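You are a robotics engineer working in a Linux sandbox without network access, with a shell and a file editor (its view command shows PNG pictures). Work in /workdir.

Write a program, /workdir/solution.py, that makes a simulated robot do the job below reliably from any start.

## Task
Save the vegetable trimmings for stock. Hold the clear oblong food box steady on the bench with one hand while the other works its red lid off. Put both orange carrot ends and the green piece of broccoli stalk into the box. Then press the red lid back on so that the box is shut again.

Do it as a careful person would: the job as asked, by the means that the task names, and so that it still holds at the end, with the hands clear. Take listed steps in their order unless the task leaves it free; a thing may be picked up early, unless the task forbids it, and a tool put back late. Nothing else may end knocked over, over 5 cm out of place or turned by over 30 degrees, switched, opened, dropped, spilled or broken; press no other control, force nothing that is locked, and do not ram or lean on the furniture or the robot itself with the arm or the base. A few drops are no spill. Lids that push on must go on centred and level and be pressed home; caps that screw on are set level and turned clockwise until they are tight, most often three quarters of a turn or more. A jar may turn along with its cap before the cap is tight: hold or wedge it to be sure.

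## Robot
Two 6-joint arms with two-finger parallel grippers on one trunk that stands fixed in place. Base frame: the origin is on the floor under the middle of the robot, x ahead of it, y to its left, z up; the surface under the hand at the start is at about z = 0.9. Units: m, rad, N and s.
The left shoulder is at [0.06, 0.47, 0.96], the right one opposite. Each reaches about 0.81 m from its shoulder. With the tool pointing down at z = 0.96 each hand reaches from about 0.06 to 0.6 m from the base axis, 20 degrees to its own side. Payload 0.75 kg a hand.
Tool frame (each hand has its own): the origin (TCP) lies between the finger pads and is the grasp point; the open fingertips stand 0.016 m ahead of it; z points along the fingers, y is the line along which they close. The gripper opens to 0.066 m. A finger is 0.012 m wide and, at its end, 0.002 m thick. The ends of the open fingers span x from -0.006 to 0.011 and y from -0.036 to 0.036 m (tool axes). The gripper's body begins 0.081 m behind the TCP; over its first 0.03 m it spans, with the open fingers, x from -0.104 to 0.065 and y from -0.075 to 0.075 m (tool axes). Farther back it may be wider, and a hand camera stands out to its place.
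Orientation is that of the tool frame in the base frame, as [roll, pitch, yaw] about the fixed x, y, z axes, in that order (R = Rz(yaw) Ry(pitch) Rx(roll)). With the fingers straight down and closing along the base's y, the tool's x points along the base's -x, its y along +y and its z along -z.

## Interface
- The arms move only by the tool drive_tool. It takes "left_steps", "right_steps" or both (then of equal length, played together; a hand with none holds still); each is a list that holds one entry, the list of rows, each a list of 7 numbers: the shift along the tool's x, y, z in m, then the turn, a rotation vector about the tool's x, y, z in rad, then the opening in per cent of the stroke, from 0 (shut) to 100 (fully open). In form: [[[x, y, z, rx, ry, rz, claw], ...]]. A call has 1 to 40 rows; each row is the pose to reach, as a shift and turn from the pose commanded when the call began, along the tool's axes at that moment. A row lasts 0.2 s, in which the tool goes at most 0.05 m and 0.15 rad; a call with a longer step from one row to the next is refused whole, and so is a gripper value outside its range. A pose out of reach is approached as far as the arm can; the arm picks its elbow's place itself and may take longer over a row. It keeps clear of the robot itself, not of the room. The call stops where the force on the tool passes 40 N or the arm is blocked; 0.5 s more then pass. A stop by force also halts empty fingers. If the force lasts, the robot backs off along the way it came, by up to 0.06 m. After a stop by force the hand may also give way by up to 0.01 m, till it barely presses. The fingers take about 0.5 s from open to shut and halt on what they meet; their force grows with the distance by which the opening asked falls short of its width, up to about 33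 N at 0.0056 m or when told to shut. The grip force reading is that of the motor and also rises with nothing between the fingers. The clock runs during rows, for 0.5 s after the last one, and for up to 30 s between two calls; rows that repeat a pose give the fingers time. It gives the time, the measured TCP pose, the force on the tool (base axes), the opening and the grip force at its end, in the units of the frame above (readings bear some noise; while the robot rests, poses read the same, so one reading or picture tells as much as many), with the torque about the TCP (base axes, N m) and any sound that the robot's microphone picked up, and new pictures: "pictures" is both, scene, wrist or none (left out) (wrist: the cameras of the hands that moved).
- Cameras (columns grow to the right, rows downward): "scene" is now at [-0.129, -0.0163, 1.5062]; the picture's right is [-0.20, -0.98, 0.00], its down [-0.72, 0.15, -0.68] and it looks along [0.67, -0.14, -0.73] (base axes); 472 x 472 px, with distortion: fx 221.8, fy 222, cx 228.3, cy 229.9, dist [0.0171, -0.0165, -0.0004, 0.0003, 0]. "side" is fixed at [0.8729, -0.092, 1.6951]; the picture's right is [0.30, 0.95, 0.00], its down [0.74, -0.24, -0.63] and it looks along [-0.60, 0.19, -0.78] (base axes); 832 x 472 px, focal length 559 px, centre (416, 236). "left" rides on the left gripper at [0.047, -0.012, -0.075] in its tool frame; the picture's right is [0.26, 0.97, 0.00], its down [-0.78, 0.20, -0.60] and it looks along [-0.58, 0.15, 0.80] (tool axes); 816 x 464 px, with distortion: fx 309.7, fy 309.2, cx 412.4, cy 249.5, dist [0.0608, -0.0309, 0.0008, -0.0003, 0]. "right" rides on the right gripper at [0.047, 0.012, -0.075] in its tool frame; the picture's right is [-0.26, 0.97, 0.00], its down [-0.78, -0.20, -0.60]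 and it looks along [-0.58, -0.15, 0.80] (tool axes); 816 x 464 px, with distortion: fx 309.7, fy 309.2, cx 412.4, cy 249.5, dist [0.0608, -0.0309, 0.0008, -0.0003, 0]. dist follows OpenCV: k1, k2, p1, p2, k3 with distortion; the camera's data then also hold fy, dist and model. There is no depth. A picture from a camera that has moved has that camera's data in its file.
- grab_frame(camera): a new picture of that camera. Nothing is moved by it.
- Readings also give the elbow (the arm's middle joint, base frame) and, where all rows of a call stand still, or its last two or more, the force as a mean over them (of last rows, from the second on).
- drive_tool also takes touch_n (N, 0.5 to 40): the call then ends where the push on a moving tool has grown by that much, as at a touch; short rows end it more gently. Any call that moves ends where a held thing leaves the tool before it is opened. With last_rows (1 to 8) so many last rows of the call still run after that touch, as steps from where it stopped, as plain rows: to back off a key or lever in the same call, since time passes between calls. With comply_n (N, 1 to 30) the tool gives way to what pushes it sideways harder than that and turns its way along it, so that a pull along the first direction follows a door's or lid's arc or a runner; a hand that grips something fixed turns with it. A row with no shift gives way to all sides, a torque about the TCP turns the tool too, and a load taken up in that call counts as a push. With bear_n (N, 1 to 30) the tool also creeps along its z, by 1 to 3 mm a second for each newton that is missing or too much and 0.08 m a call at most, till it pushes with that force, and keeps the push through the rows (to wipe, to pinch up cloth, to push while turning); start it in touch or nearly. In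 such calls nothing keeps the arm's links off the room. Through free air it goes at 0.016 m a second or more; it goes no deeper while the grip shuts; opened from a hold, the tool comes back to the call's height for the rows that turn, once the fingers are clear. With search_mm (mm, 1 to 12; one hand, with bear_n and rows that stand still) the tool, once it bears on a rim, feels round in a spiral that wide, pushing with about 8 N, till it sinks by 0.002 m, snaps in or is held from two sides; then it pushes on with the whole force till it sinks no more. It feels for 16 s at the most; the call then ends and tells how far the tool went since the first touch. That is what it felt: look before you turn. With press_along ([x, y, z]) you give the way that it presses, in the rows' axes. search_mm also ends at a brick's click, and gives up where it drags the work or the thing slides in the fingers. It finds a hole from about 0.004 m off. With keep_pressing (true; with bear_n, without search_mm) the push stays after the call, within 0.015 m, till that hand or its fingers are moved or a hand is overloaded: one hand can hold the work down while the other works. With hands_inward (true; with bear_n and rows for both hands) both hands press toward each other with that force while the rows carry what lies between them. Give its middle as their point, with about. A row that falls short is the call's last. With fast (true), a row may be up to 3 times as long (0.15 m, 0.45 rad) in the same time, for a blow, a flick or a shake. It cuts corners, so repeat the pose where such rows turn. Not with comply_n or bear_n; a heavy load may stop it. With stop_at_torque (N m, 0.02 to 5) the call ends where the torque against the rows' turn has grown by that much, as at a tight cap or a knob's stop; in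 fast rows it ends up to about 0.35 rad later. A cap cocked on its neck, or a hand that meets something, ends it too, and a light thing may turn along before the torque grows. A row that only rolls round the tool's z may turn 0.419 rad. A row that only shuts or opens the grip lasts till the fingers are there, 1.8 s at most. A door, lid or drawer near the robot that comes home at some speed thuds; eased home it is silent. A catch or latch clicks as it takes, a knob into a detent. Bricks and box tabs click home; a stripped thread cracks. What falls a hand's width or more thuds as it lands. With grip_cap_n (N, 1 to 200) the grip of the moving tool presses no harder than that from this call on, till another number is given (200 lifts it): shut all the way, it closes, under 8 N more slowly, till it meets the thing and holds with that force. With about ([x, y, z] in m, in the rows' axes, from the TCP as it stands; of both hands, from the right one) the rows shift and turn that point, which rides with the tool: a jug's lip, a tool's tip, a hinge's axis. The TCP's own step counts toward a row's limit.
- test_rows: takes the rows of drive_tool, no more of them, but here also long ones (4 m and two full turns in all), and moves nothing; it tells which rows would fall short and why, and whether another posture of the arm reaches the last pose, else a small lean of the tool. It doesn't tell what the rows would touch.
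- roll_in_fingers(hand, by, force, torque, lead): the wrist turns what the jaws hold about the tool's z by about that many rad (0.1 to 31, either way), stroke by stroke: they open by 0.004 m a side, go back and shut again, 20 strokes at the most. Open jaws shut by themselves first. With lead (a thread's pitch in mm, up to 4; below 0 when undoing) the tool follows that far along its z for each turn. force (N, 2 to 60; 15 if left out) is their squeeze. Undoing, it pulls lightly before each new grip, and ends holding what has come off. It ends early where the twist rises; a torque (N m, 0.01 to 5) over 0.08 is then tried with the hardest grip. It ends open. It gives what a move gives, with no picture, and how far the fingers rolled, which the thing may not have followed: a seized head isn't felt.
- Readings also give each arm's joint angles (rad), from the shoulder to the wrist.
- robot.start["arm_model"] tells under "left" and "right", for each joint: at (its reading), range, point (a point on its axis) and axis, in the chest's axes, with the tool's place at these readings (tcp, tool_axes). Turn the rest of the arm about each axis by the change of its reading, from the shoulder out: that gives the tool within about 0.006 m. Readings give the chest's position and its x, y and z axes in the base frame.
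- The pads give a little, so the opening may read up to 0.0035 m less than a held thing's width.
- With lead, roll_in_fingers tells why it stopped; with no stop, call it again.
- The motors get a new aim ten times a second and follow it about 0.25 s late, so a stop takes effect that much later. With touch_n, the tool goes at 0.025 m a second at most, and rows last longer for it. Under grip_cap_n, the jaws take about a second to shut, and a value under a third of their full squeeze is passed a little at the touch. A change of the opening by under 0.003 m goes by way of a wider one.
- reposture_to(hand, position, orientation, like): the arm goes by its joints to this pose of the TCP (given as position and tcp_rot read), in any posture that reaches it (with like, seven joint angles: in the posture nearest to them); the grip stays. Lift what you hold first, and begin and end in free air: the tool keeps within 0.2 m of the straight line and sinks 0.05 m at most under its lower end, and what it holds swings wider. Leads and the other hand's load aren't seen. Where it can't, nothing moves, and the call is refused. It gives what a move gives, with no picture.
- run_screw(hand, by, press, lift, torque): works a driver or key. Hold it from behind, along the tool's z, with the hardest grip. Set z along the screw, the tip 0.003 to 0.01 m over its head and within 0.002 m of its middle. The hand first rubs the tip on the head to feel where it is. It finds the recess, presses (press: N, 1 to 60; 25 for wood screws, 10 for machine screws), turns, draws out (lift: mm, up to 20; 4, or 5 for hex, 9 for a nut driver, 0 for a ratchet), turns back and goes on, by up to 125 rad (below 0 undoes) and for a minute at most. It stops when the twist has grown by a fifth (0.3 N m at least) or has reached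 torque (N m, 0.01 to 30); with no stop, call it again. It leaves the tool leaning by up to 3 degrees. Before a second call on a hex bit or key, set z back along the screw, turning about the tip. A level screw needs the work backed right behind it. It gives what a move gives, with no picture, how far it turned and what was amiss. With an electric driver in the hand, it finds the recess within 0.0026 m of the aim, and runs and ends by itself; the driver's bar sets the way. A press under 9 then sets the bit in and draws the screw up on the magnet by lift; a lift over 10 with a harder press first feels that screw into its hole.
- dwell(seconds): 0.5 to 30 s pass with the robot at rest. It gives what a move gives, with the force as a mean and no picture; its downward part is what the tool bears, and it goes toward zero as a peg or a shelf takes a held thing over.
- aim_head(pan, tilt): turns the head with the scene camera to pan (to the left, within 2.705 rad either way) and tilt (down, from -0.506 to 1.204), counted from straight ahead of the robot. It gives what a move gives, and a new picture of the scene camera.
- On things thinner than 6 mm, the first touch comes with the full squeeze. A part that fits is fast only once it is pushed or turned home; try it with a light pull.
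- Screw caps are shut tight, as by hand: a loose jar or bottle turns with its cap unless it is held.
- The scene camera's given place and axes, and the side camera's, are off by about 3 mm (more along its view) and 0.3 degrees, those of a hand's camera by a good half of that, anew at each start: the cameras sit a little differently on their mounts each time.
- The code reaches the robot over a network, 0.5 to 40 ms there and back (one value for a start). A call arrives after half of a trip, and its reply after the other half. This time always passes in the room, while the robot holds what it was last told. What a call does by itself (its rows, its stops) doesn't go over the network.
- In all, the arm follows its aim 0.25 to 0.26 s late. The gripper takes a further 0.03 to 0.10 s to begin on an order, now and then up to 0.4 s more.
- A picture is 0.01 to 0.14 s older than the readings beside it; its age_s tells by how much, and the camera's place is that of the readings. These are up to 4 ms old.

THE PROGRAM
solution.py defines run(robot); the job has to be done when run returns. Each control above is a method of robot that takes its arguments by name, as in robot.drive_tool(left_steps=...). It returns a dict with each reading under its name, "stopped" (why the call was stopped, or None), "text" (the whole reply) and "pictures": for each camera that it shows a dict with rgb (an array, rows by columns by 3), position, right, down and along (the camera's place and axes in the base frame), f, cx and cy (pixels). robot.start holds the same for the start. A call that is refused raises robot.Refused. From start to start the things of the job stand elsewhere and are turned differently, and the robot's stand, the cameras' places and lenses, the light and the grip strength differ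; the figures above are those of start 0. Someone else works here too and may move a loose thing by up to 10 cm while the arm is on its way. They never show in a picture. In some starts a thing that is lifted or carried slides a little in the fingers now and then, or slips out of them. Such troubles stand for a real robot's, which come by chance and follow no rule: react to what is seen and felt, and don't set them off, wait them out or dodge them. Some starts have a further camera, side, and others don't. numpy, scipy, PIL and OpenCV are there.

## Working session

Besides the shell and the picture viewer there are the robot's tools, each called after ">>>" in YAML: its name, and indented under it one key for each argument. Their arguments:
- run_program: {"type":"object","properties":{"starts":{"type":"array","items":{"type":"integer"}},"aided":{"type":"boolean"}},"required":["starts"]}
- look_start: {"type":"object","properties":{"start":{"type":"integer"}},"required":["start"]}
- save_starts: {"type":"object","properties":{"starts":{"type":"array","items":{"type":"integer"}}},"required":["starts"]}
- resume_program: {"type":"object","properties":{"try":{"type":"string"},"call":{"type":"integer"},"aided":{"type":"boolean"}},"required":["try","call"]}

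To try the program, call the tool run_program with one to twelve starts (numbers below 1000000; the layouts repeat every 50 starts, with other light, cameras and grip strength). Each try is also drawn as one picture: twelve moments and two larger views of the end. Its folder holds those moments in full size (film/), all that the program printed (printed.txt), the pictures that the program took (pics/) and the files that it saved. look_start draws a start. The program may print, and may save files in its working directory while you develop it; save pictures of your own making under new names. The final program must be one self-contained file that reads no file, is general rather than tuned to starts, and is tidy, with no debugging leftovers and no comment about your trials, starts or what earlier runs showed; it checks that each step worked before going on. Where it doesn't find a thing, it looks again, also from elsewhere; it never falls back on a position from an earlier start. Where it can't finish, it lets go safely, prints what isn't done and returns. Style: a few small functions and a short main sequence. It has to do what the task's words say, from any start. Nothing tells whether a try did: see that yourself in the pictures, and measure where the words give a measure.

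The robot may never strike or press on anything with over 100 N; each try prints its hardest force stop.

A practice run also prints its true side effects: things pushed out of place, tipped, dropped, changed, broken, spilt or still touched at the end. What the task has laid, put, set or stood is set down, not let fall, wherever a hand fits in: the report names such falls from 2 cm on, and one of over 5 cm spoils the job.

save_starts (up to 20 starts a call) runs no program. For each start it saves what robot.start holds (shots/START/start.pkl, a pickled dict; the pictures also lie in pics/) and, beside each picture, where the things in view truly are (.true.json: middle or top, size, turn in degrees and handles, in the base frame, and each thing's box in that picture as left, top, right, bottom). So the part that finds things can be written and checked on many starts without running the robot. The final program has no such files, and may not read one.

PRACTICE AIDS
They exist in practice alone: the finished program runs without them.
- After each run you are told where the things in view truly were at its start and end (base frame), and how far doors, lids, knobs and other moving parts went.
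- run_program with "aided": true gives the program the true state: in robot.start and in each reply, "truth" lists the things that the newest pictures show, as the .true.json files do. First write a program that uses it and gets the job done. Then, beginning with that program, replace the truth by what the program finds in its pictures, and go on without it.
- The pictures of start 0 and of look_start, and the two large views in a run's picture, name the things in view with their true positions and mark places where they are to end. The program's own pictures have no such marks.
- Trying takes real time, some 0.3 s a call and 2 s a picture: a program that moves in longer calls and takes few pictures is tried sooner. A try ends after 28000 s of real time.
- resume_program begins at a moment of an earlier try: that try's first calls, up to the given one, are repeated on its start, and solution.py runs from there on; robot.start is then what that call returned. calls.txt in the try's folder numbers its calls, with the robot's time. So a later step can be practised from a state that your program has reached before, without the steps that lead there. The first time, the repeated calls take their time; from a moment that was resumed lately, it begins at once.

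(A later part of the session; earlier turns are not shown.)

```bash
cd /workdir; ls; ls runs; ls runs/015_start0/pics | tail -40
```

```text
dev
lg.sh
mk.sh
mont.py
pics
runs
shots
solution.py
start0
t1.py
t10.py
t2.py
t3.py
t4.py
t5.py
t6.py
t7.py
t8.py
t9.py
tab.py
v
003_start0
004_start0
005_start0
006_start0
007_start0
008_start0
009_start0
010_start0
011_start0
012_start0
013_start0
014_start0
015_start0
056_left.json
056_left.png
057_left.json
057_left.png
057_scene.json
057_scene.png
058_left.json
058_left.png
058_scene.json
058_scene.png
059_left.json
059_left.png
059_scene.json
059_scene.png
060_left.json
060_left.png
060_scene.json
060_scene.png
061_right.json
061_right.png
061_scene.json
061_scene.png
062_right.json
062_right.png
062_scene.json
062_scene.png
063_right.json
063_right.png
063_scene.json
063_scene.png
064_right.json
064_right.png
064_scene.json
064_scene.png
065_right.json
065_right.png
065_scene.json
065_scene.png
066_side.json
066_side.png
```

```bash
cd /workdir; cat dev/lib.py dev/vis.py
```

```text
import numpy as np, cv2, pickle
from scipy.spatial.transform import Rotation as Rot
np.set_printoptions(precision=4, suppress=True, linewidth=160)
def unit(v):
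    v=np.asarray(v,float); return v/np.linalg.norm(v)
def frame(z,y):
    z=unit(z); y=np.asarray(y,float); y=unit(y-z*(y@z)); return np.column_stack([np.cross(y,z),y,z])
def aim(az,el,roll=0):
    """fingers point toward azimuth az, el below the horizon (deg); camera underneath"""
    a,e=np.radians(az),np.radians(el)
    R=frame([np.cos(a)*np.cos(e),np.sin(a)*np.cos(e),-np.sin(e)],[-np.sin(a),np.cos(a),0])
    return R@Rot.from_euler('z',roll,degrees=True).as_matrix()
class Bot:
    def __init__(s,robot):
        s.r=robot; s.last=robot.start; s.cmd={}; s.grip={}; s.n=0; s.log=[]
        for h in('left','right'):
            s.cmd[h]=s.pose(h); s.grip[h]=100.
    def pose(s,h):
        return np.array(s.last[h+'_position'],float),Rot.from_euler('xyz',s.last[h+'_tcp_rot']).as_matrix()
    def rows(s,h,p,R,g,n):
        p0,R0=s.cmd[h]; d=R0.T@(p-p0); w=Rot.from_matrix(R0.T@R).as_rotvec()
        return [[*map(float,d*(i+1)/n),*map(float,w*(i+1)/n),float(g)] for i in range(n)]
    def move(s,h,p=None,R=None,g=None,step=0.04,turn=0.13,hold=1,tag='',**kw):
        p0,R0=s.cmd[h]
        p=p0 if p is None else np.array(p,float); R=R0 if R is None else R
        if g is not None: s.grip[h]=g
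        n=int(max(1,np.ceil(np.linalg.norm(p-p0)/step),np.ceil(Rot.from_matrix(R0.T@R).magnitude()/turn)))
        rows=s.rows(h,p,R,s.grip[h],n); rows+= [rows[-1]]*hold
        s.last=s.r.drive_tool(**{h+'_steps':[rows]},**kw); s.cmd[h]=(p,R)
        s.show(h,tag); return s.last
    def show(s,h,tag=''):
        s.n+=1
        p,R=s.pose(h); pc,Rc=s.cmd[h]; L=s.last
        print(f"[{s.n}] {tag} {h} t={L['time']:.1f} p={p} err={(p-pc)*1000} rot={np.degrees(Rot.from_matrix(R@Rc.T).as_rotvec()).round(1)} F={L[h+'_ft_force']} M={L[h+'_moment']} w={L[h+'_grip_width']} gf={L[h+'_grip_force']} stop={L['stopped']} {L.get('sound','')}")
        s.log.append({k:v for k,v in L.items()})
    def grab(s,c):
        r=s.r.grab_frame(camera=c); s.n+=1; s.log.append(dict(r)); return r
    def save(s):
        pickle.dump(s.log,open('log.pkl','wb'))
def thing(rep,name):
    T=rep['truth']
    if isinstance(T,dict): T=T['things']
    return [t for t in T if t['name']==name]
class Kin:
    def __init__(s,start,h):
        m=start['arm_model'][h]; k=[0,1,3,4,5,6]; s.k=k
        c=np.array(start['chest position']); A=np.array(start['chest axes']).T
        s.q0=np.array(m['at'])[k]; s.lim=np.array(m['range'])[k]
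        s.pt=np.array(m['point'])[k]@A.T+c; s.ax=np.array([unit(a) for a in np.array(m['axis'])[k]@A.T])
        s.p=A@m['tcp']+c; s.R=Rot.from_matrix(A@np.array(m['tool_axes']).T).as_matrix()
    def fk(s,q):
        R=np.eye(3); t=np.zeros(3); ax=[];pt=[]
        for a,o,d in zip(s.ax,s.pt,q-s.q0):
            ax.append(R@a); pt.append(R@o+t); S=cv2.Rodrigues(a*d)[0]; t=t+R@(o-S@o); R=R@S
        p=R@s.p+t; ax=np.array(ax)
        return p,R@s.R,np.vstack([np.cross(ax,p-np.array(pt)).T,ax.T])
    def ik(s,p,R,q):
        q=np.array(q,float)
        for i in range(60):
            pp,RR,J=s.fk(q); e=np.concatenate([p-pp,cv2.Rodrigues(R@RR.T)[0].ravel()])
            if np.abs(e).max()<2e-5: return q,True
            d=np.linalg.solve(J.T@J+1e-5*np.eye(6),J.T@e); q=q+d*min(1,0.3/np.abs(d).max())
        return q,False
BAND=np.array([2.5,15.5,5.5,2.5,3.0,2.0])*1e-3
LOG=[]
def log(*a):
    with open('log.txt','a') as f: print(*a,file=f)
def rotvec(R): return Rot.from_matrix(R).as_rotvec()
def turn(v): return Rot.from_rotvec(v).as_matrix()
class Rig:
    def __init__(s,robot):
        s.robot=robot; s.last=robot.start; s.calls=0
        s.left=Arm(s,'left'); s.right=Arm(s,'right')
    def call(s,name,**kw):
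        s.calls+=1; r=getattr(s.robot,name)(**kw)
        if 'left_position' in r: s.last=r
        return r
    def look(s,c): return Camera(s.call('grab_frame',camera=c)['pictures'][c])
    def truth(s,*names):
        T=s.last.get('truth',[])
        return ' | '.join(f"{t['name']} {t['centre']} y{t['yaw']} t{t['tilt']}" for t in T if t['name'] in (names or ('lid','food box')))
class Arm:
    def __init__(s,rig,h):
        s.rig=rig; s.h=h; s.kin=Kin(rig.robot.start,h); s.cmd=s.pose(); s.grip=100.
        s.q=np.array(rig.last[h+'_joint angles'])[s.kin.k]; s.q=s.kin.ik(*s.pose(),s.q)[0]
        s.sag=np.zeros(6); s.qc=s.q.copy()
    def read(s,k): return s.rig.last[s.h+'_'+k]
    def pose(s): return np.array(s.read('position'),float),Rot.from_euler('xyz',s.read('tcp_rot')).as_matrix()
    def drive(s,poses,grip=None,free=True,tag='',**kw):
        if grip is not None: s.grip=float(grip)
        for i in range(0,len(poses),40):
            p0,R0=s.cmd; part=poses[i:i+40]
            rows=[[*map(float,R0.T@(p-p0)),*map(float,rotvec(R0.T@R)),s.grip] for p,R in part]
            r=s.rig.call('drive_tool',**{s.h+'_steps':[rows]},**kw); s.cmd=part[-1]
            q0=s.q; s.q=s.kin.ik(*s.pose(),np.array(s.read('joint angles'))[s.kin.k])[0]
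            if r['stopped']:
                s.qc=s.q+s.sag; s.cmd=s.kin.fk(s.qc)[:2]; break
            s.qc=s.kin.ik(*s.cmd,s.q)[0]
            if free:
                e=s.qc-s.q; moved=np.abs(s.q-q0)>0.004
                s.sag=np.where(moved,e-s.way*BAND,np.clip(s.sag,e-BAND,e+BAND))
        p,R=s.pose()
        log(f"[{s.rig.calls}] {tag} {s.h} t={r['time']:.1f} p={p} cmd-p={((s.cmd[0]-p)*1000).round(1)} F={s.read('ft_force')} w={s.read('grip_width')} gf={s.read('grip_force')}",r['stopped'] or '',[l for l in r['text'].split('\n') if 'sound' in l or 'heard' in l] or '',s.rig.truth() if r.get('pictures') else '')
        return not r['stopped']
    def go(s,p,R=None,grip=None,step=0.028,tol=0.0015,tries=3,free=True,tag='',**kw):
        """straight line until the reading is at p,R"""
        p=np.array(p,float); R=s.pose()[1] if R is None else R
        for k in range(tries):
            p0,R0=s.pose(); w=rotvec(R@R0.T)
            if k and np.linalg.norm(p-p0)<tol and np.linalg.norm(w)<0.008: break
            n=int(max(1,np.ceil(np.linalg.norm(p-p0)/step),np.ceil(np.linalg.norm(w)/0.10)))
            q=s.q; lead=s.qc-s.q; poses=[]; s.way=np.zeros(6)
            for i in range(1,n+1):
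                qn,ok=s.kin.ik(p0+(p-p0)*i/n,turn(w*i/n)@R0,q)
                assert ok and (qn>s.kin.lim[:,0]).all() and (qn<s.kin.lim[:,1]).all(),('out of reach',qn)
                moves=np.abs(qn-q)>0.0015/n; s.way=np.where(moves,np.sign(qn-q),s.way)
                lead=np.where(moves,s.sag+s.way*BAND,lead); q=qn
                poses.append(s.kin.fk(q+lead)[:2])
            a,A=s.cmd; b,B=poses[0]; m=int(max(np.linalg.norm(b-a)/0.045,np.linalg.norm(rotvec(B@A.T))/0.14))
            poses=[(a+(b-a)*(j+1)/(m+1),turn(rotvec(B@A.T)*(j+1)/(m+1))@A) for j in range(m)]+poses
            if not s.drive(poses,grip,free,tag=tag,**kw): return False
            log('      off',((s.pose()[0]-p)*1000).round(1),np.degrees(rotvec(s.pose()[1]@R.T)).round(1))
        return True
    def shove(s,d,step=0.004,hold=0,**kw):
        """shift the command by d, whatever the tool meets"""
        p,R=s.cmd; d=np.array(d,float); n=int(max(1,np.ceil(np.linalg.norm(d)/step)))
        return s.drive([(p+d*min(i+1,n)/n,R) for i in range(n+hold)],free=False,**kw)
    def jaws(s,g,rows=2,**kw): return s.drive([s.cmd]*rows,g,free=False,**kw)
UP=np.array([0,0,1.])
class Camera:
    """A picture with its lens and its place; R's columns are right, down, along."""
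    def __init__(s,pic):
        s.rgb=pic['rgb']; s.p=np.array(pic['position'],float)
        s.R=Rot.from_matrix(np.column_stack([pic['right'],pic['down'],pic['along']])).as_matrix()
        s.K=np.array([[pic['f'],0,pic['cx']],[0,pic.get('fy',pic['f']),pic['cy']],[0,0,1.]])
        s.dist=np.array(pic.get('dist',np.zeros(5)),float); s.hidden=np.zeros(s.rgb.shape[:2],np.uint8)
    def project(s,P):
        Q=(np.asarray(P,float)-s.p)@s.R
        z=np.maximum(Q[...,2],1e-3); x=Q[...,0]/z; y=Q[...,1]/z
        k1,k2,p1,p2,k3=s.dist; r2=np.minimum(x*x+y*y,3.0); k=1+r2*(k1+r2*(k2+r2*k3))
        xd=x*k+2*p1*x*y+p2*(r2+2*x*x); yd=y*k+p1*(r2+2*y*y)+2*p2*x*y
        return np.stack([xd*s.K[0,0]+s.K[0,2],yd*s.K[1,1]+s.K[1,2]],-1)
    def rays(s,uv):
        n=cv2.undistortPoints(np.asarray(uv,float).reshape(-1,1,2),s.K,s.dist).reshape(-1,2)
        return np.column_stack([n,np.ones(len(n))])@s.R.T
    def on_plane(s,uv,z):
        d=s.rays(uv); return s.p+d*((z-s.p[2])/d[:,2])[:,None]
    def shows(s,uv):
        H,W=s.hidden.shape; u,v=np.clip(np.round(uv),-1,9999).astype(int).T
        return (u>3)&(u<W-4)&(v>3)&(v<H-4)&(s.hidden[v%H,u%W]==0)
def sample(img,uv):
    uv=uv.astype(np.float32)
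    return cv2.remap(img,uv[...,0],uv[...,1],cv2.INTER_LINEAR,borderMode=cv2.BORDER_REPLICATE)
def oblong(a,b,r,n=120):
    """evenly spaced points round a rounded rectangle, and their outward normals"""
    t=np.radians(np.concatenate([np.linspace(0,90,31)+90*k for k in range(4)]+[[360]]))
    sx,sy=np.array([(1,1)]*31+[(-1,1)]*31+[(-1,-1)]*31+[(1,-1)]*31+[(1,1)]).T
    P=np.column_stack([sx*(a-r)+r*np.cos(t),sy*(b-r)+r*np.sin(t)])
    s=np.r_[0,np.cumsum(np.linalg.norm(np.diff(P,axis=0),axis=1))]; u=(np.arange(n)+.5)/n*s[-1]; t=np.interp(u,s,t)
    return np.column_stack([np.interp(u,s,P[:,0]),np.interp(u,s,P[:,1]),0*u]),np.column_stack([np.cos(t),np.sin(t),0*t])
LIDP=dict(a=0.085,b=0.0493,r=0.031,h=0.017,c=0.0018,i=0.0024,tw=0.0252,tz=0.027,to=-0.0003,tt=0.0012)
def lid_edges(eye,Q=None,like=None):
    """red outline of the lid as seen from eye (lid frame): points, tangents, directions away from the red"""
    Q=Q or LIDP; P,N=oblong(Q['a'],Q['b'],Q['r']); T=np.cross(UP,N); facing=((eye-P)*N).sum(1)
    if like is not None: facing=((eye-oblong(like['a'],like['b'],like['r'])[0])*N).sum(1)
    K=like or Q
    front=facing>0; bevel=facing*K['c']+(eye[2]+K['c'])*K['i']>0
    low=front&(eye[2]>-0.017); parts=[]
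    for end in(1,-1):
        x=end*(Q['a']+Q['to']); back=x-end*Q['tt']
        if end*eye[0]>0.088:
            low&=~((end*P[:,0]>0.07)&(np.abs(P[:,1])<0.029))
            parts+=[([x if eye[2]>-0.026 else back,y,-Q['tz']],[0,1,0],-UP) for y in np.linspace(-.9,.9,14)*Q['tw']]
            parts+=[([back if y*eye[1]>0.025 else x,y*Q['tw'],-Q['tz']+z],UP,[0,y,0]) for y in(1,-1) for z in(.0015,.003,.0045,.006)]
    for i in np.flatnonzero(front!=np.roll(front,1)):
        k=facing[i]/(facing[i]-facing[i-1]); at=P[i]+k*(P[i-1]-P[i])
        parts+=[(at-UP*z*Q['h'],UP,N[i]) for z in(.25,.45,.65,.85)]
    for ring,on in((P-UP*Q['c'],front!=bevel),(P-N*Q['i'],bevel!=(eye[2]>0))):
        parts+=list(zip(ring[on],T[on],N[on]+UP))
    parts+=[(p-UP*Q['h'],t,-UP) for p,t in zip(P[low],T[low])]
    return np.array(parts,float).transpose(1,0,2)
def hide_fingers(cam,p,R,half):
    for s in(1,-1):
        y=s*half; d=np.linspace(0,0.06,7)[:,None]
        X=np.vstack([[.0081,y+s*.003,.0166]+d*[.205,s*.415,-1],[-.0016,y,.0166]+d*[-.361,s*.099,-1],[[.0081,y,.0166]]])
        cv2.fillConvexPoly(cam.hidden,cv2.convexHull(cam.project(X@R.T+p).round().astype(np.int32)),1)
    cam.hidden=cv2.dilate(cam.hidden,np.ones((9,9),np.uint8))
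def finger_edges(eye=None,half=0.033,depth=np.linspace(0.002,0.03,15)):
    parts=[]
    for s in(1,-1):
        y=s*(half+0.0002)
        for at,way,out in(([.0081,y+s*.003,.0166],[.205,s*.415,-1],[1,0,0]),([-.0016,y,.0166],[-.361,s*.099,-1],[0,-s,0])):
            parts+=[(np.add(at,np.multiply(way,d)),way,out) for d in depth]
        parts+=[([x,y,.0166],[1,0,0],[0,-s,0]) for x in np.linspace(0,.0065,8)]
    return np.array(parts,float).transpose(1,0,2)
def redness(rgb):
    f=rgb.astype(np.float32); return (f[...,0]-0.5*(f[...,1]+f[...,2]))/(f.sum(-1)+25)
def leaves_red(inner,outer):
    a,b=redness(inner),redness(outer); return (a-b)*(a>0.10)*(b<0.6*a)/0.06
def leaves_dark(inner,outer):
    a,b=np.sqrt(inner.max(-1)),np.sqrt(outer.max(-1)); return (b-a)*(a<9.5)/1.5
def find_steps(cam,uv,normal,reach,contrast):
    """offset along each normal to the strongest step of the given kind, and whether there is one"""
    s=np.arange(-reach-3,reach+3.01,0.5); w=5; c=s[w:-w]; i=np.arange(len(uv))
    line=sample(cam.rgb.astype(np.float32),uv[:,None]+normal[:,None]*s[None,:,None])
    step=contrast(line[:,:-2*w],line[:,2*w:]); k=np.argmax(step*np.exp(-0.3*(c/reach)**2),1)
    win=line[i[:,None],k[:,None]+np.arange(2*w+1)]; b=win[:,-2:].mean(1); d=win[:,:2].mean(1)-b
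    share=np.clip(((win-b[:,None])*d[:,None]).sum(-1)/((d*d).sum(-1)[:,None]+1e-6),0,1)
    return c[k]+(share.sum(1)-w-0.5)*0.5,step[i,k]>1
def fit_edges(cam,edges,contrast,pose,spread,reaches,pivot=None,nudge=(0,0,0)):
    """moves pose so that the model's edges lie on the picture's; spread: how far it may be off (3 x m, 3 x rad)"""
    p0,R0=pose; pivot=p0 if pivot is None else pivot; W=1/np.asarray(spread,float)**2; x=np.r_[nudge,0,0,0.]
    def posed(x):
        S=turn(x[3:]); return pivot+x[:3]+S@(p0-pivot),S@R0
    for reach in reaches:
        p,R=posed(x); X,T,O=edges(R.T@(cam.p-p))
        uv=cam.project(X@R.T+p); t=cam.project((X+1e-4*T)@R.T+p)-uv; o=cam.project((X+1e-4*O)@R.T+p)-uv
        n=np.column_stack([t[:,1],-t[:,0]]); n*=(np.sign((n*o).sum(1))/(np.linalg.norm(n,axis=1)+1e-12))[:,None]
        off,ok=find_steps(cam,uv,n,reach,contrast); target=uv+n*off[:,None]; shown=cam.shows(uv); ok&=cam.shows(target)
        if ok.sum()<10: return pose,0,0.,(uv,target,ok)
        def miss(x):
            p,R=posed(x); return ((cam.project(X[ok]@R.T+p)-target[ok])*n[ok]).sum(1)
        for it in range(4):
            r=miss(x); J=np.column_stack([(miss(x+d)-r)/1e-5 for d in np.eye(6)*1e-5])
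            w=0.25/(1+(r/max(reach/(4+it*2),0.6))**2)
            x=x-np.linalg.solve(J.T@(J*w[:,None])+np.diag(W),J.T@(w*r)+W*x)
    hits=int((np.abs(r)<1.2).sum())
    return posed(x),hits,hits/max(shown.sum(),1),(uv,target,ok,r)
```

```bash
cd /workdir; cat dev/common.py dev/e10.py dev/off.py; cat mk.sh lg.sh mont.py
```

```text
def rz(d): return Rot.from_euler('z',d,degrees=True).as_matrix()
TIP=np.array([0.0032,0,0.0166])
class Hand:
    """arm with a calibration: true = read + dp, dR @ read"""
    def __init__(s,arm):
        s.a=arm; s.dp=np.zeros(3); s.dR=np.eye(3); s.mounted=0
        c=Camera(arm.rig.robot.start['pictures'][arm.h]); st=arm.rig.robot.start
        s.mount=None
    def pose(s):
        p,R=s.a.pose(); return p+s.dp,s.dR@R
    def go(s,p,R,**kw): return s.a.go(p-s.dp,s.dR.T@R,**kw)
    def look(s):
        cam=s.a.rig.look(s.a.h); half=s.a.read('grip_width')/2
        if s.mount is None or (s.mounted<0.97 and half>0.0325):
            (p,R),n,fr,_=fit_edges(cam,finger_edges,leaves_dark,s.a.pose(),[.002]*3+[.004]*3,(20,12,6,3),pivot=cam.p)
            if fr>s.mounted or s.mount is None: s.mount=R.T@(cam.p-p),R.T@cam.R; s.mounted=fr; log('   mount',s.a.h,(s.mount[0]*1000).round(1),round(fr,2))
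        p,R=s.pose(); cam.p=p+R@s.mount[0]; cam.R=R@s.mount[1]; hide_fingers(cam,p,R,half); return cam
    def see(s,lid,sp,sr,cam=None):
        cam=cam or s.look(); tcp=s.pose()[0]; k=min(sp,0.01); reaches=(24,16,10,6,4,3,3) if sp>0.004 else (12,8,5,3,3)
        nud=[[0,0,0]]+[d*k*sg for d in np.eye(3) for sg in(1,-1)]
        return max((fit_edges(cam,lid_edges,leaves_red,lid,[sp]*3+[sr]*3,reaches,pivot=tcp,nudge=d) for d in nud),key=lambda x:x[1])
    def calibrate(s,lid,sp=0.01,sr=0.06):
        (p,R),n,fr,dbg=s.see(lid,sp,sr); tcp=s.pose()[0]; S=lid[1]@R.T
        s.dp=s.dp+lid[0]+S@(tcp-p)-tcp; s.dR=S@s.dR
        log('   calib',s.a.h,(s.dp*1000).round(1),np.degrees(rotvec(s.dR)).round(1),n,round(fr,2),'tip',s.tip_in(lid))
    def report(s,lid,sp=0.004,sr=0.05):
        (p,R),n,fr,dbg=s.see(lid,sp,sr)
        log('   sees',s.a.h,(lid[1].T@(p-lid[0])*1000).round(1),np.degrees(rotvec(lid[1].T@R)).round(1),n,round(fr,2),'tip',s.tip_in((p,R))); return p,R
    def tip_in(s,lid):
        p,R=s.pose(); return (lid[1].T@(p+R@TIP-lid[0])*1000).round(1)
def at(lid,tip,Rl):
    """TCP pose whose fingertips are at tip (lid frame) with orientation Rl (lid frame)"""
    p,R=lid; Rt=R@Rl
    return p+R@np.array(tip)-Rt@TIP,Rt
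def hold_box(L,lid,phi=35,al=23,z=-0.0612,side=1,deep=0.0):
    # lid frame x points from the left end to the right end; side=+1: hand swung toward -y(lid) = toward the robot
    Rl=aim(side*al,phi); a=np.radians(al); fw=np.array([np.cos(a),side*np.sin(a),0]); u=np.array([-np.sin(a),side*np.cos(a),0])
    A=np.array([-0.0545,-side*0.036,0]); B=np.array([-0.071,side*0.0195,0])
    c=u*((A+B)@u/2)+fw*(B@fw+0.0065+deep-0.003)+[0,0,z]; log('target',c*1000)
    L.go(*at(lid,c-fw*0.08+[0,0,0.14],Rl),tries=1,tag='L over'); L.calibrate(lid)
    L.go(*at(lid,c-fw*0.06+[0,0,0.075],Rl),tries=1,tag='L near'); L.calibrate(lid,0.004,0.02)
    for d in(0.05,0.032,0.016):
        L.go(*at(lid,c-Rl[:,2]*d,Rl),tries=1,step=0.008,tag='L low'); L.calibrate(lid,0.003,0.005)
        log('      lateral',(L.tip_in(lid)-c*1000)@u)
    L.go(*at(lid,c,Rl),tag='L in',step=0.004,tries=1,pictures='both'); L.report(lid)
    for cap in(3,14):
        L.a.jaws(78,8,tag='L shut %d'%cap,pictures='wrist',grip_cap_n=cap); lid=L.report(lid)
        if L.a.read('grip_width')<0.054: break
    return lid
def grip_tab(R,lid,pitch=45,c=(0.0835,0,-0.0295)):
    Rl=aim(180,pitch); c=np.array(c)
    R.go(*at(lid,c+[0.06,0,0.12],Rl),tries=1,tag='R over'); R.calibrate(lid)
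    R.go(*at(lid,c+[0.05,0,0.06],Rl),tries=1,tag='R near'); R.calibrate(lid,0.004,0.02)
    for d in(0.04,0.018):
        R.go(*at(lid,c-Rl[:,2]*d,Rl),tries=1,step=0.008,tag='R low'); R.calibrate(lid,0.003,0.005)
    R.go(*at(lid,c,Rl),step=0.004,tries=1,tag='R on'); R.report(lid)
    R.a.jaws(55,6,tag='R shut',grip_cap_n=5); R.a.jaws(0,3,tag='R shut',grip_cap_n=200,pictures='both'); return R.report(lid)
def popped(rig): return 'pop' in rig.last['text']
def twist(H,point,w,n=2,**kw):
    p,R=H.a.cmd; point=point-H.dp
    return H.a.drive([(point+turn(w*(i+1)/n)@(p-point),turn(w*(i+1)/n)@R) for i in range(n)],free=False,**kw)
def pinch_rim(R,lid,x=-0.038,y=-0.0435,el=65):
    Rl=aim(180,el,180); c=np.array([x,y,-0.002])
    R.go(*at(lid,c+[0.09,0,0.10],Rl),tries=1,tag='R over'); R.calibrate(lid)
    R.go(*at(lid,c-Rl[:,2]*0.05,Rl),tries=1,tag='R near'); R.calibrate(lid,0.004,0.02)
    R.go(*at(lid,c-Rl[:,2]*0.015,Rl),tries=1,grip=45,step=0.008,tag='R low'); R.calibrate(lid,0.003,0.005)
    R.go(*at(lid,c+Rl[:,2]*0.003,Rl),step=0.004,tries=1,tag='R on',pictures='both',free=False); R.report(lid)
    R.a.jaws(0,8,tag='R shut',grip_cap_n=5); R.a.jaws(0,3,tag='R shut',grip_cap_n=200,pictures='both'); return R.report(lid)
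def run(robot):
    rig=Rig(robot); L,R=Hand(rig.left),Hand(rig.right)
    c=np.array(thing(robot.start,'lid')[0]['centre']); lid=(np.array([c[0],c[1],0.968]),rz(-90))
    R.go(c+[0,-0.16,0.14],aim(0,90),tries=1); R.look()
    lid=hold_box(L,lid)
    if L.a.read('grip_width')<0.054: return
    lid=pinch_rim(R,lid)
    for i in range(12):
        R.a.shove([0,0,0.003],tag='lift')
        if popped(rig): break
    R.report(lid); p0,R0=R.pose()
    for d in(0.006,0.012,0.02,0.035):
        R.go(p0+[0,0,d],R0,tries=1,step=0.004,tag='up',pictures='both'); log('     L',L.a.read('grip_width'),L.a.read('grip_force'))
        R.report((lid[0]+R.pose()[0]-p0,lid[1]),0.004,0.1)
    rig.look('side'); rig.look('left')
    R.go(p0+[0,-0.21,0.04],R0,tries=1,tag='aside',pictures='both')
    R.go(p0+[0,-0.21,-0.03],R0,tries=1,tag='down',pictures='both'); R.report((lid[0]+R.pose()[0]-p0,lid[1]),0.004,0.1)
    R.go(p0+[0,-0.21,-0.043],R0,tries=1,step=0.004,tag='down',pictures='both',free=False); R.report((lid[0]+R.pose()[0]-p0,lid[1]),0.004,0.1)
    R.a.jaws(40,3,pictures='both',tag='let go')
    R.go(p0+[0,-0.21,0.04],R0,tries=1,tag='up',pictures='both')
    rig.look('left'); L.a.jaws(100,3,tag='L open',pictures='both'); p,Rl=L.pose()
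    L.go(p-Rl[:,2]*0.05,Rl,tries=1,step=0.008,tag='L back',pictures='both')
    L.go(p-Rl[:,2]*0.07+[0,0,0.07],Rl,tries=1,tag='L back',pictures='both')
    L.go(p-Rl[:,2]*0.10+[0,0.05,0.16],Rl,tries=1,tag='L back',pictures='both')
    for tip,Rl in(([0.0,0,0.12],aim(90,90)),([0,0,0.05],aim(90,90)),([0.08,0,0.06],aim(180,65,180)),([0.12,0,0.06],aim(180,50)),([0,-0.07,0.05],aim(90,60))):
        R.go(*at(lid,tip,Rl),tries=1,grip=100,tag='view',pictures='both')
    rig.look('side')
import json,sys,glob,os
exec(open('/workdir/dev/lib.py').read()); exec(open('/workdir/dev/vis.py').read())
def load(f):
    pic=json.load(open(f.replace('.png','.json'))); pic['rgb']=cv2.imread(f)[...,::-1].copy(); return pic
def rz(d): return Rot.from_euler('z',d,degrees=True).as_matrix()
def draw(cam,dbg,s=1):
    im=cv2.resize(cam.rgb[...,::-1],None,fx=s,fy=s,interpolation=cv2.INTER_CUBIC)
    uv,tgt,ok=dbg[:3]
    for a,t,o in zip(uv,tgt,ok):
        if np.abs(a).max()<5000: cv2.circle(im,tuple(int(round(x)) for x in (a+.5)*s-.5),1,(0,255,0) if o and np.linalg.norm(a-t)<1.2 else (255,0,0),-1)
    return im
def grid(ims,cols,f):
    H=max(i.shape[0] for i in ims); W=max(i.shape[1] for i in ims)
    ims=[cv2.copyMakeBorder(i,0,H-i.shape[0],0,W-i.shape[1],0) for i in ims]
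    while len(ims)%cols: ims.append(np.zeros_like(ims[0]))
    cv2.imwrite(f,np.vstack([np.hstack(ims[i:i+cols]) for i in range(0,len(ims),cols)]))
#!/bin/bash
cat dev/lib.py dev/vis.py dev/common.py "$@" > solution.py
#!/bin/bash
d=$(ls -d runs/* | tail -${2:-1} | head -1); echo $d; grep -vE "^ +off" $d/log.txt | sed -E 's/ +/ /g; s/food box/B/; s/\[ /[/g' | tail -${1:-60} | cut -c1-${3:-230}; tail -5 $d/printed.txt | grep -iE "error|line"
import sys,cv2,numpy as np
# mont.py out cols scale files...
out,cols,sc=sys.argv[1],int(sys.argv[2]),float(sys.argv[3])
ims=[]
for f in sys.argv[4:]:
    im=cv2.imread(f); im=cv2.resize(im,None,fx=sc,fy=sc,interpolation=cv2.INTER_AREA if sc<1 else cv2.INTER_CUBIC)
    cv2.putText(im,f.split('/')[-1],(4,14),0,0.45,(0,255,255),1); ims.append(im)
H=max(i.shape[0] for i in ims); W=max(i.shape[1] for i in ims)
ims=[cv2.copyMakeBorder(i,0,H-i.shape[0],0,W-i.shape[1],0) for i in ims]
while len(ims)%cols: ims.append(np.zeros_like(ims[0]))
cv2.imwrite(out,np.vstack([np.hstack(ims[i:i+cols]) for i in range(0,len(ims),cols)]))
```

```bash
cd /workdir; P=runs/015_start0/pics; ls $P | grep png | tr '\n' ' '; python3 mont.py v/a.png 2 1 $P/061_right.png $P/062_right.png $P/063_right.png $P/064_right.png $P/065_right.png $P/060_left.png
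```

```text
000_left.png 000_right.png 000_scene.png 000_side.png 002_right.png 005_left.png 007_left.png 009_left.png 012_left.png 014_left.png 015_left.png 015_scene.png 016_left.png 017_left.png 018_left.png 019_left.png 020_left.png 023_right.png 025_right.png 027_right.png 028_right.png 028_scene.png 029_right.png 032_right.png 032_scene.png 033_right.png 038_right.png 039_right.png 039_scene.png 040_right.png 041_right.png 041_scene.png 042_right.png 043_right.png 043_scene.png 044_right.png 045_right.png 045_scene.png 046_right.png 047_side.png 048_left.png 049_right.png 049_scene.png 050_right.png 050_scene.png 051_right.png 052_right.png 052_scene.png 053_right.png 054_right.png 054_scene.png 055_right.png 055_scene.png 056_left.png 057_left.png 057_scene.png 058_left.png 058_scene.png 059_left.png 059_scene.png 060_left.png 060_scene.png 061_right.png 061_scene.png 062_right.png 062_scene.png 063_right.png 063_scene.png 064_right.png 064_scene.png 065_right.png 065_scene.png 066_side.png 
```

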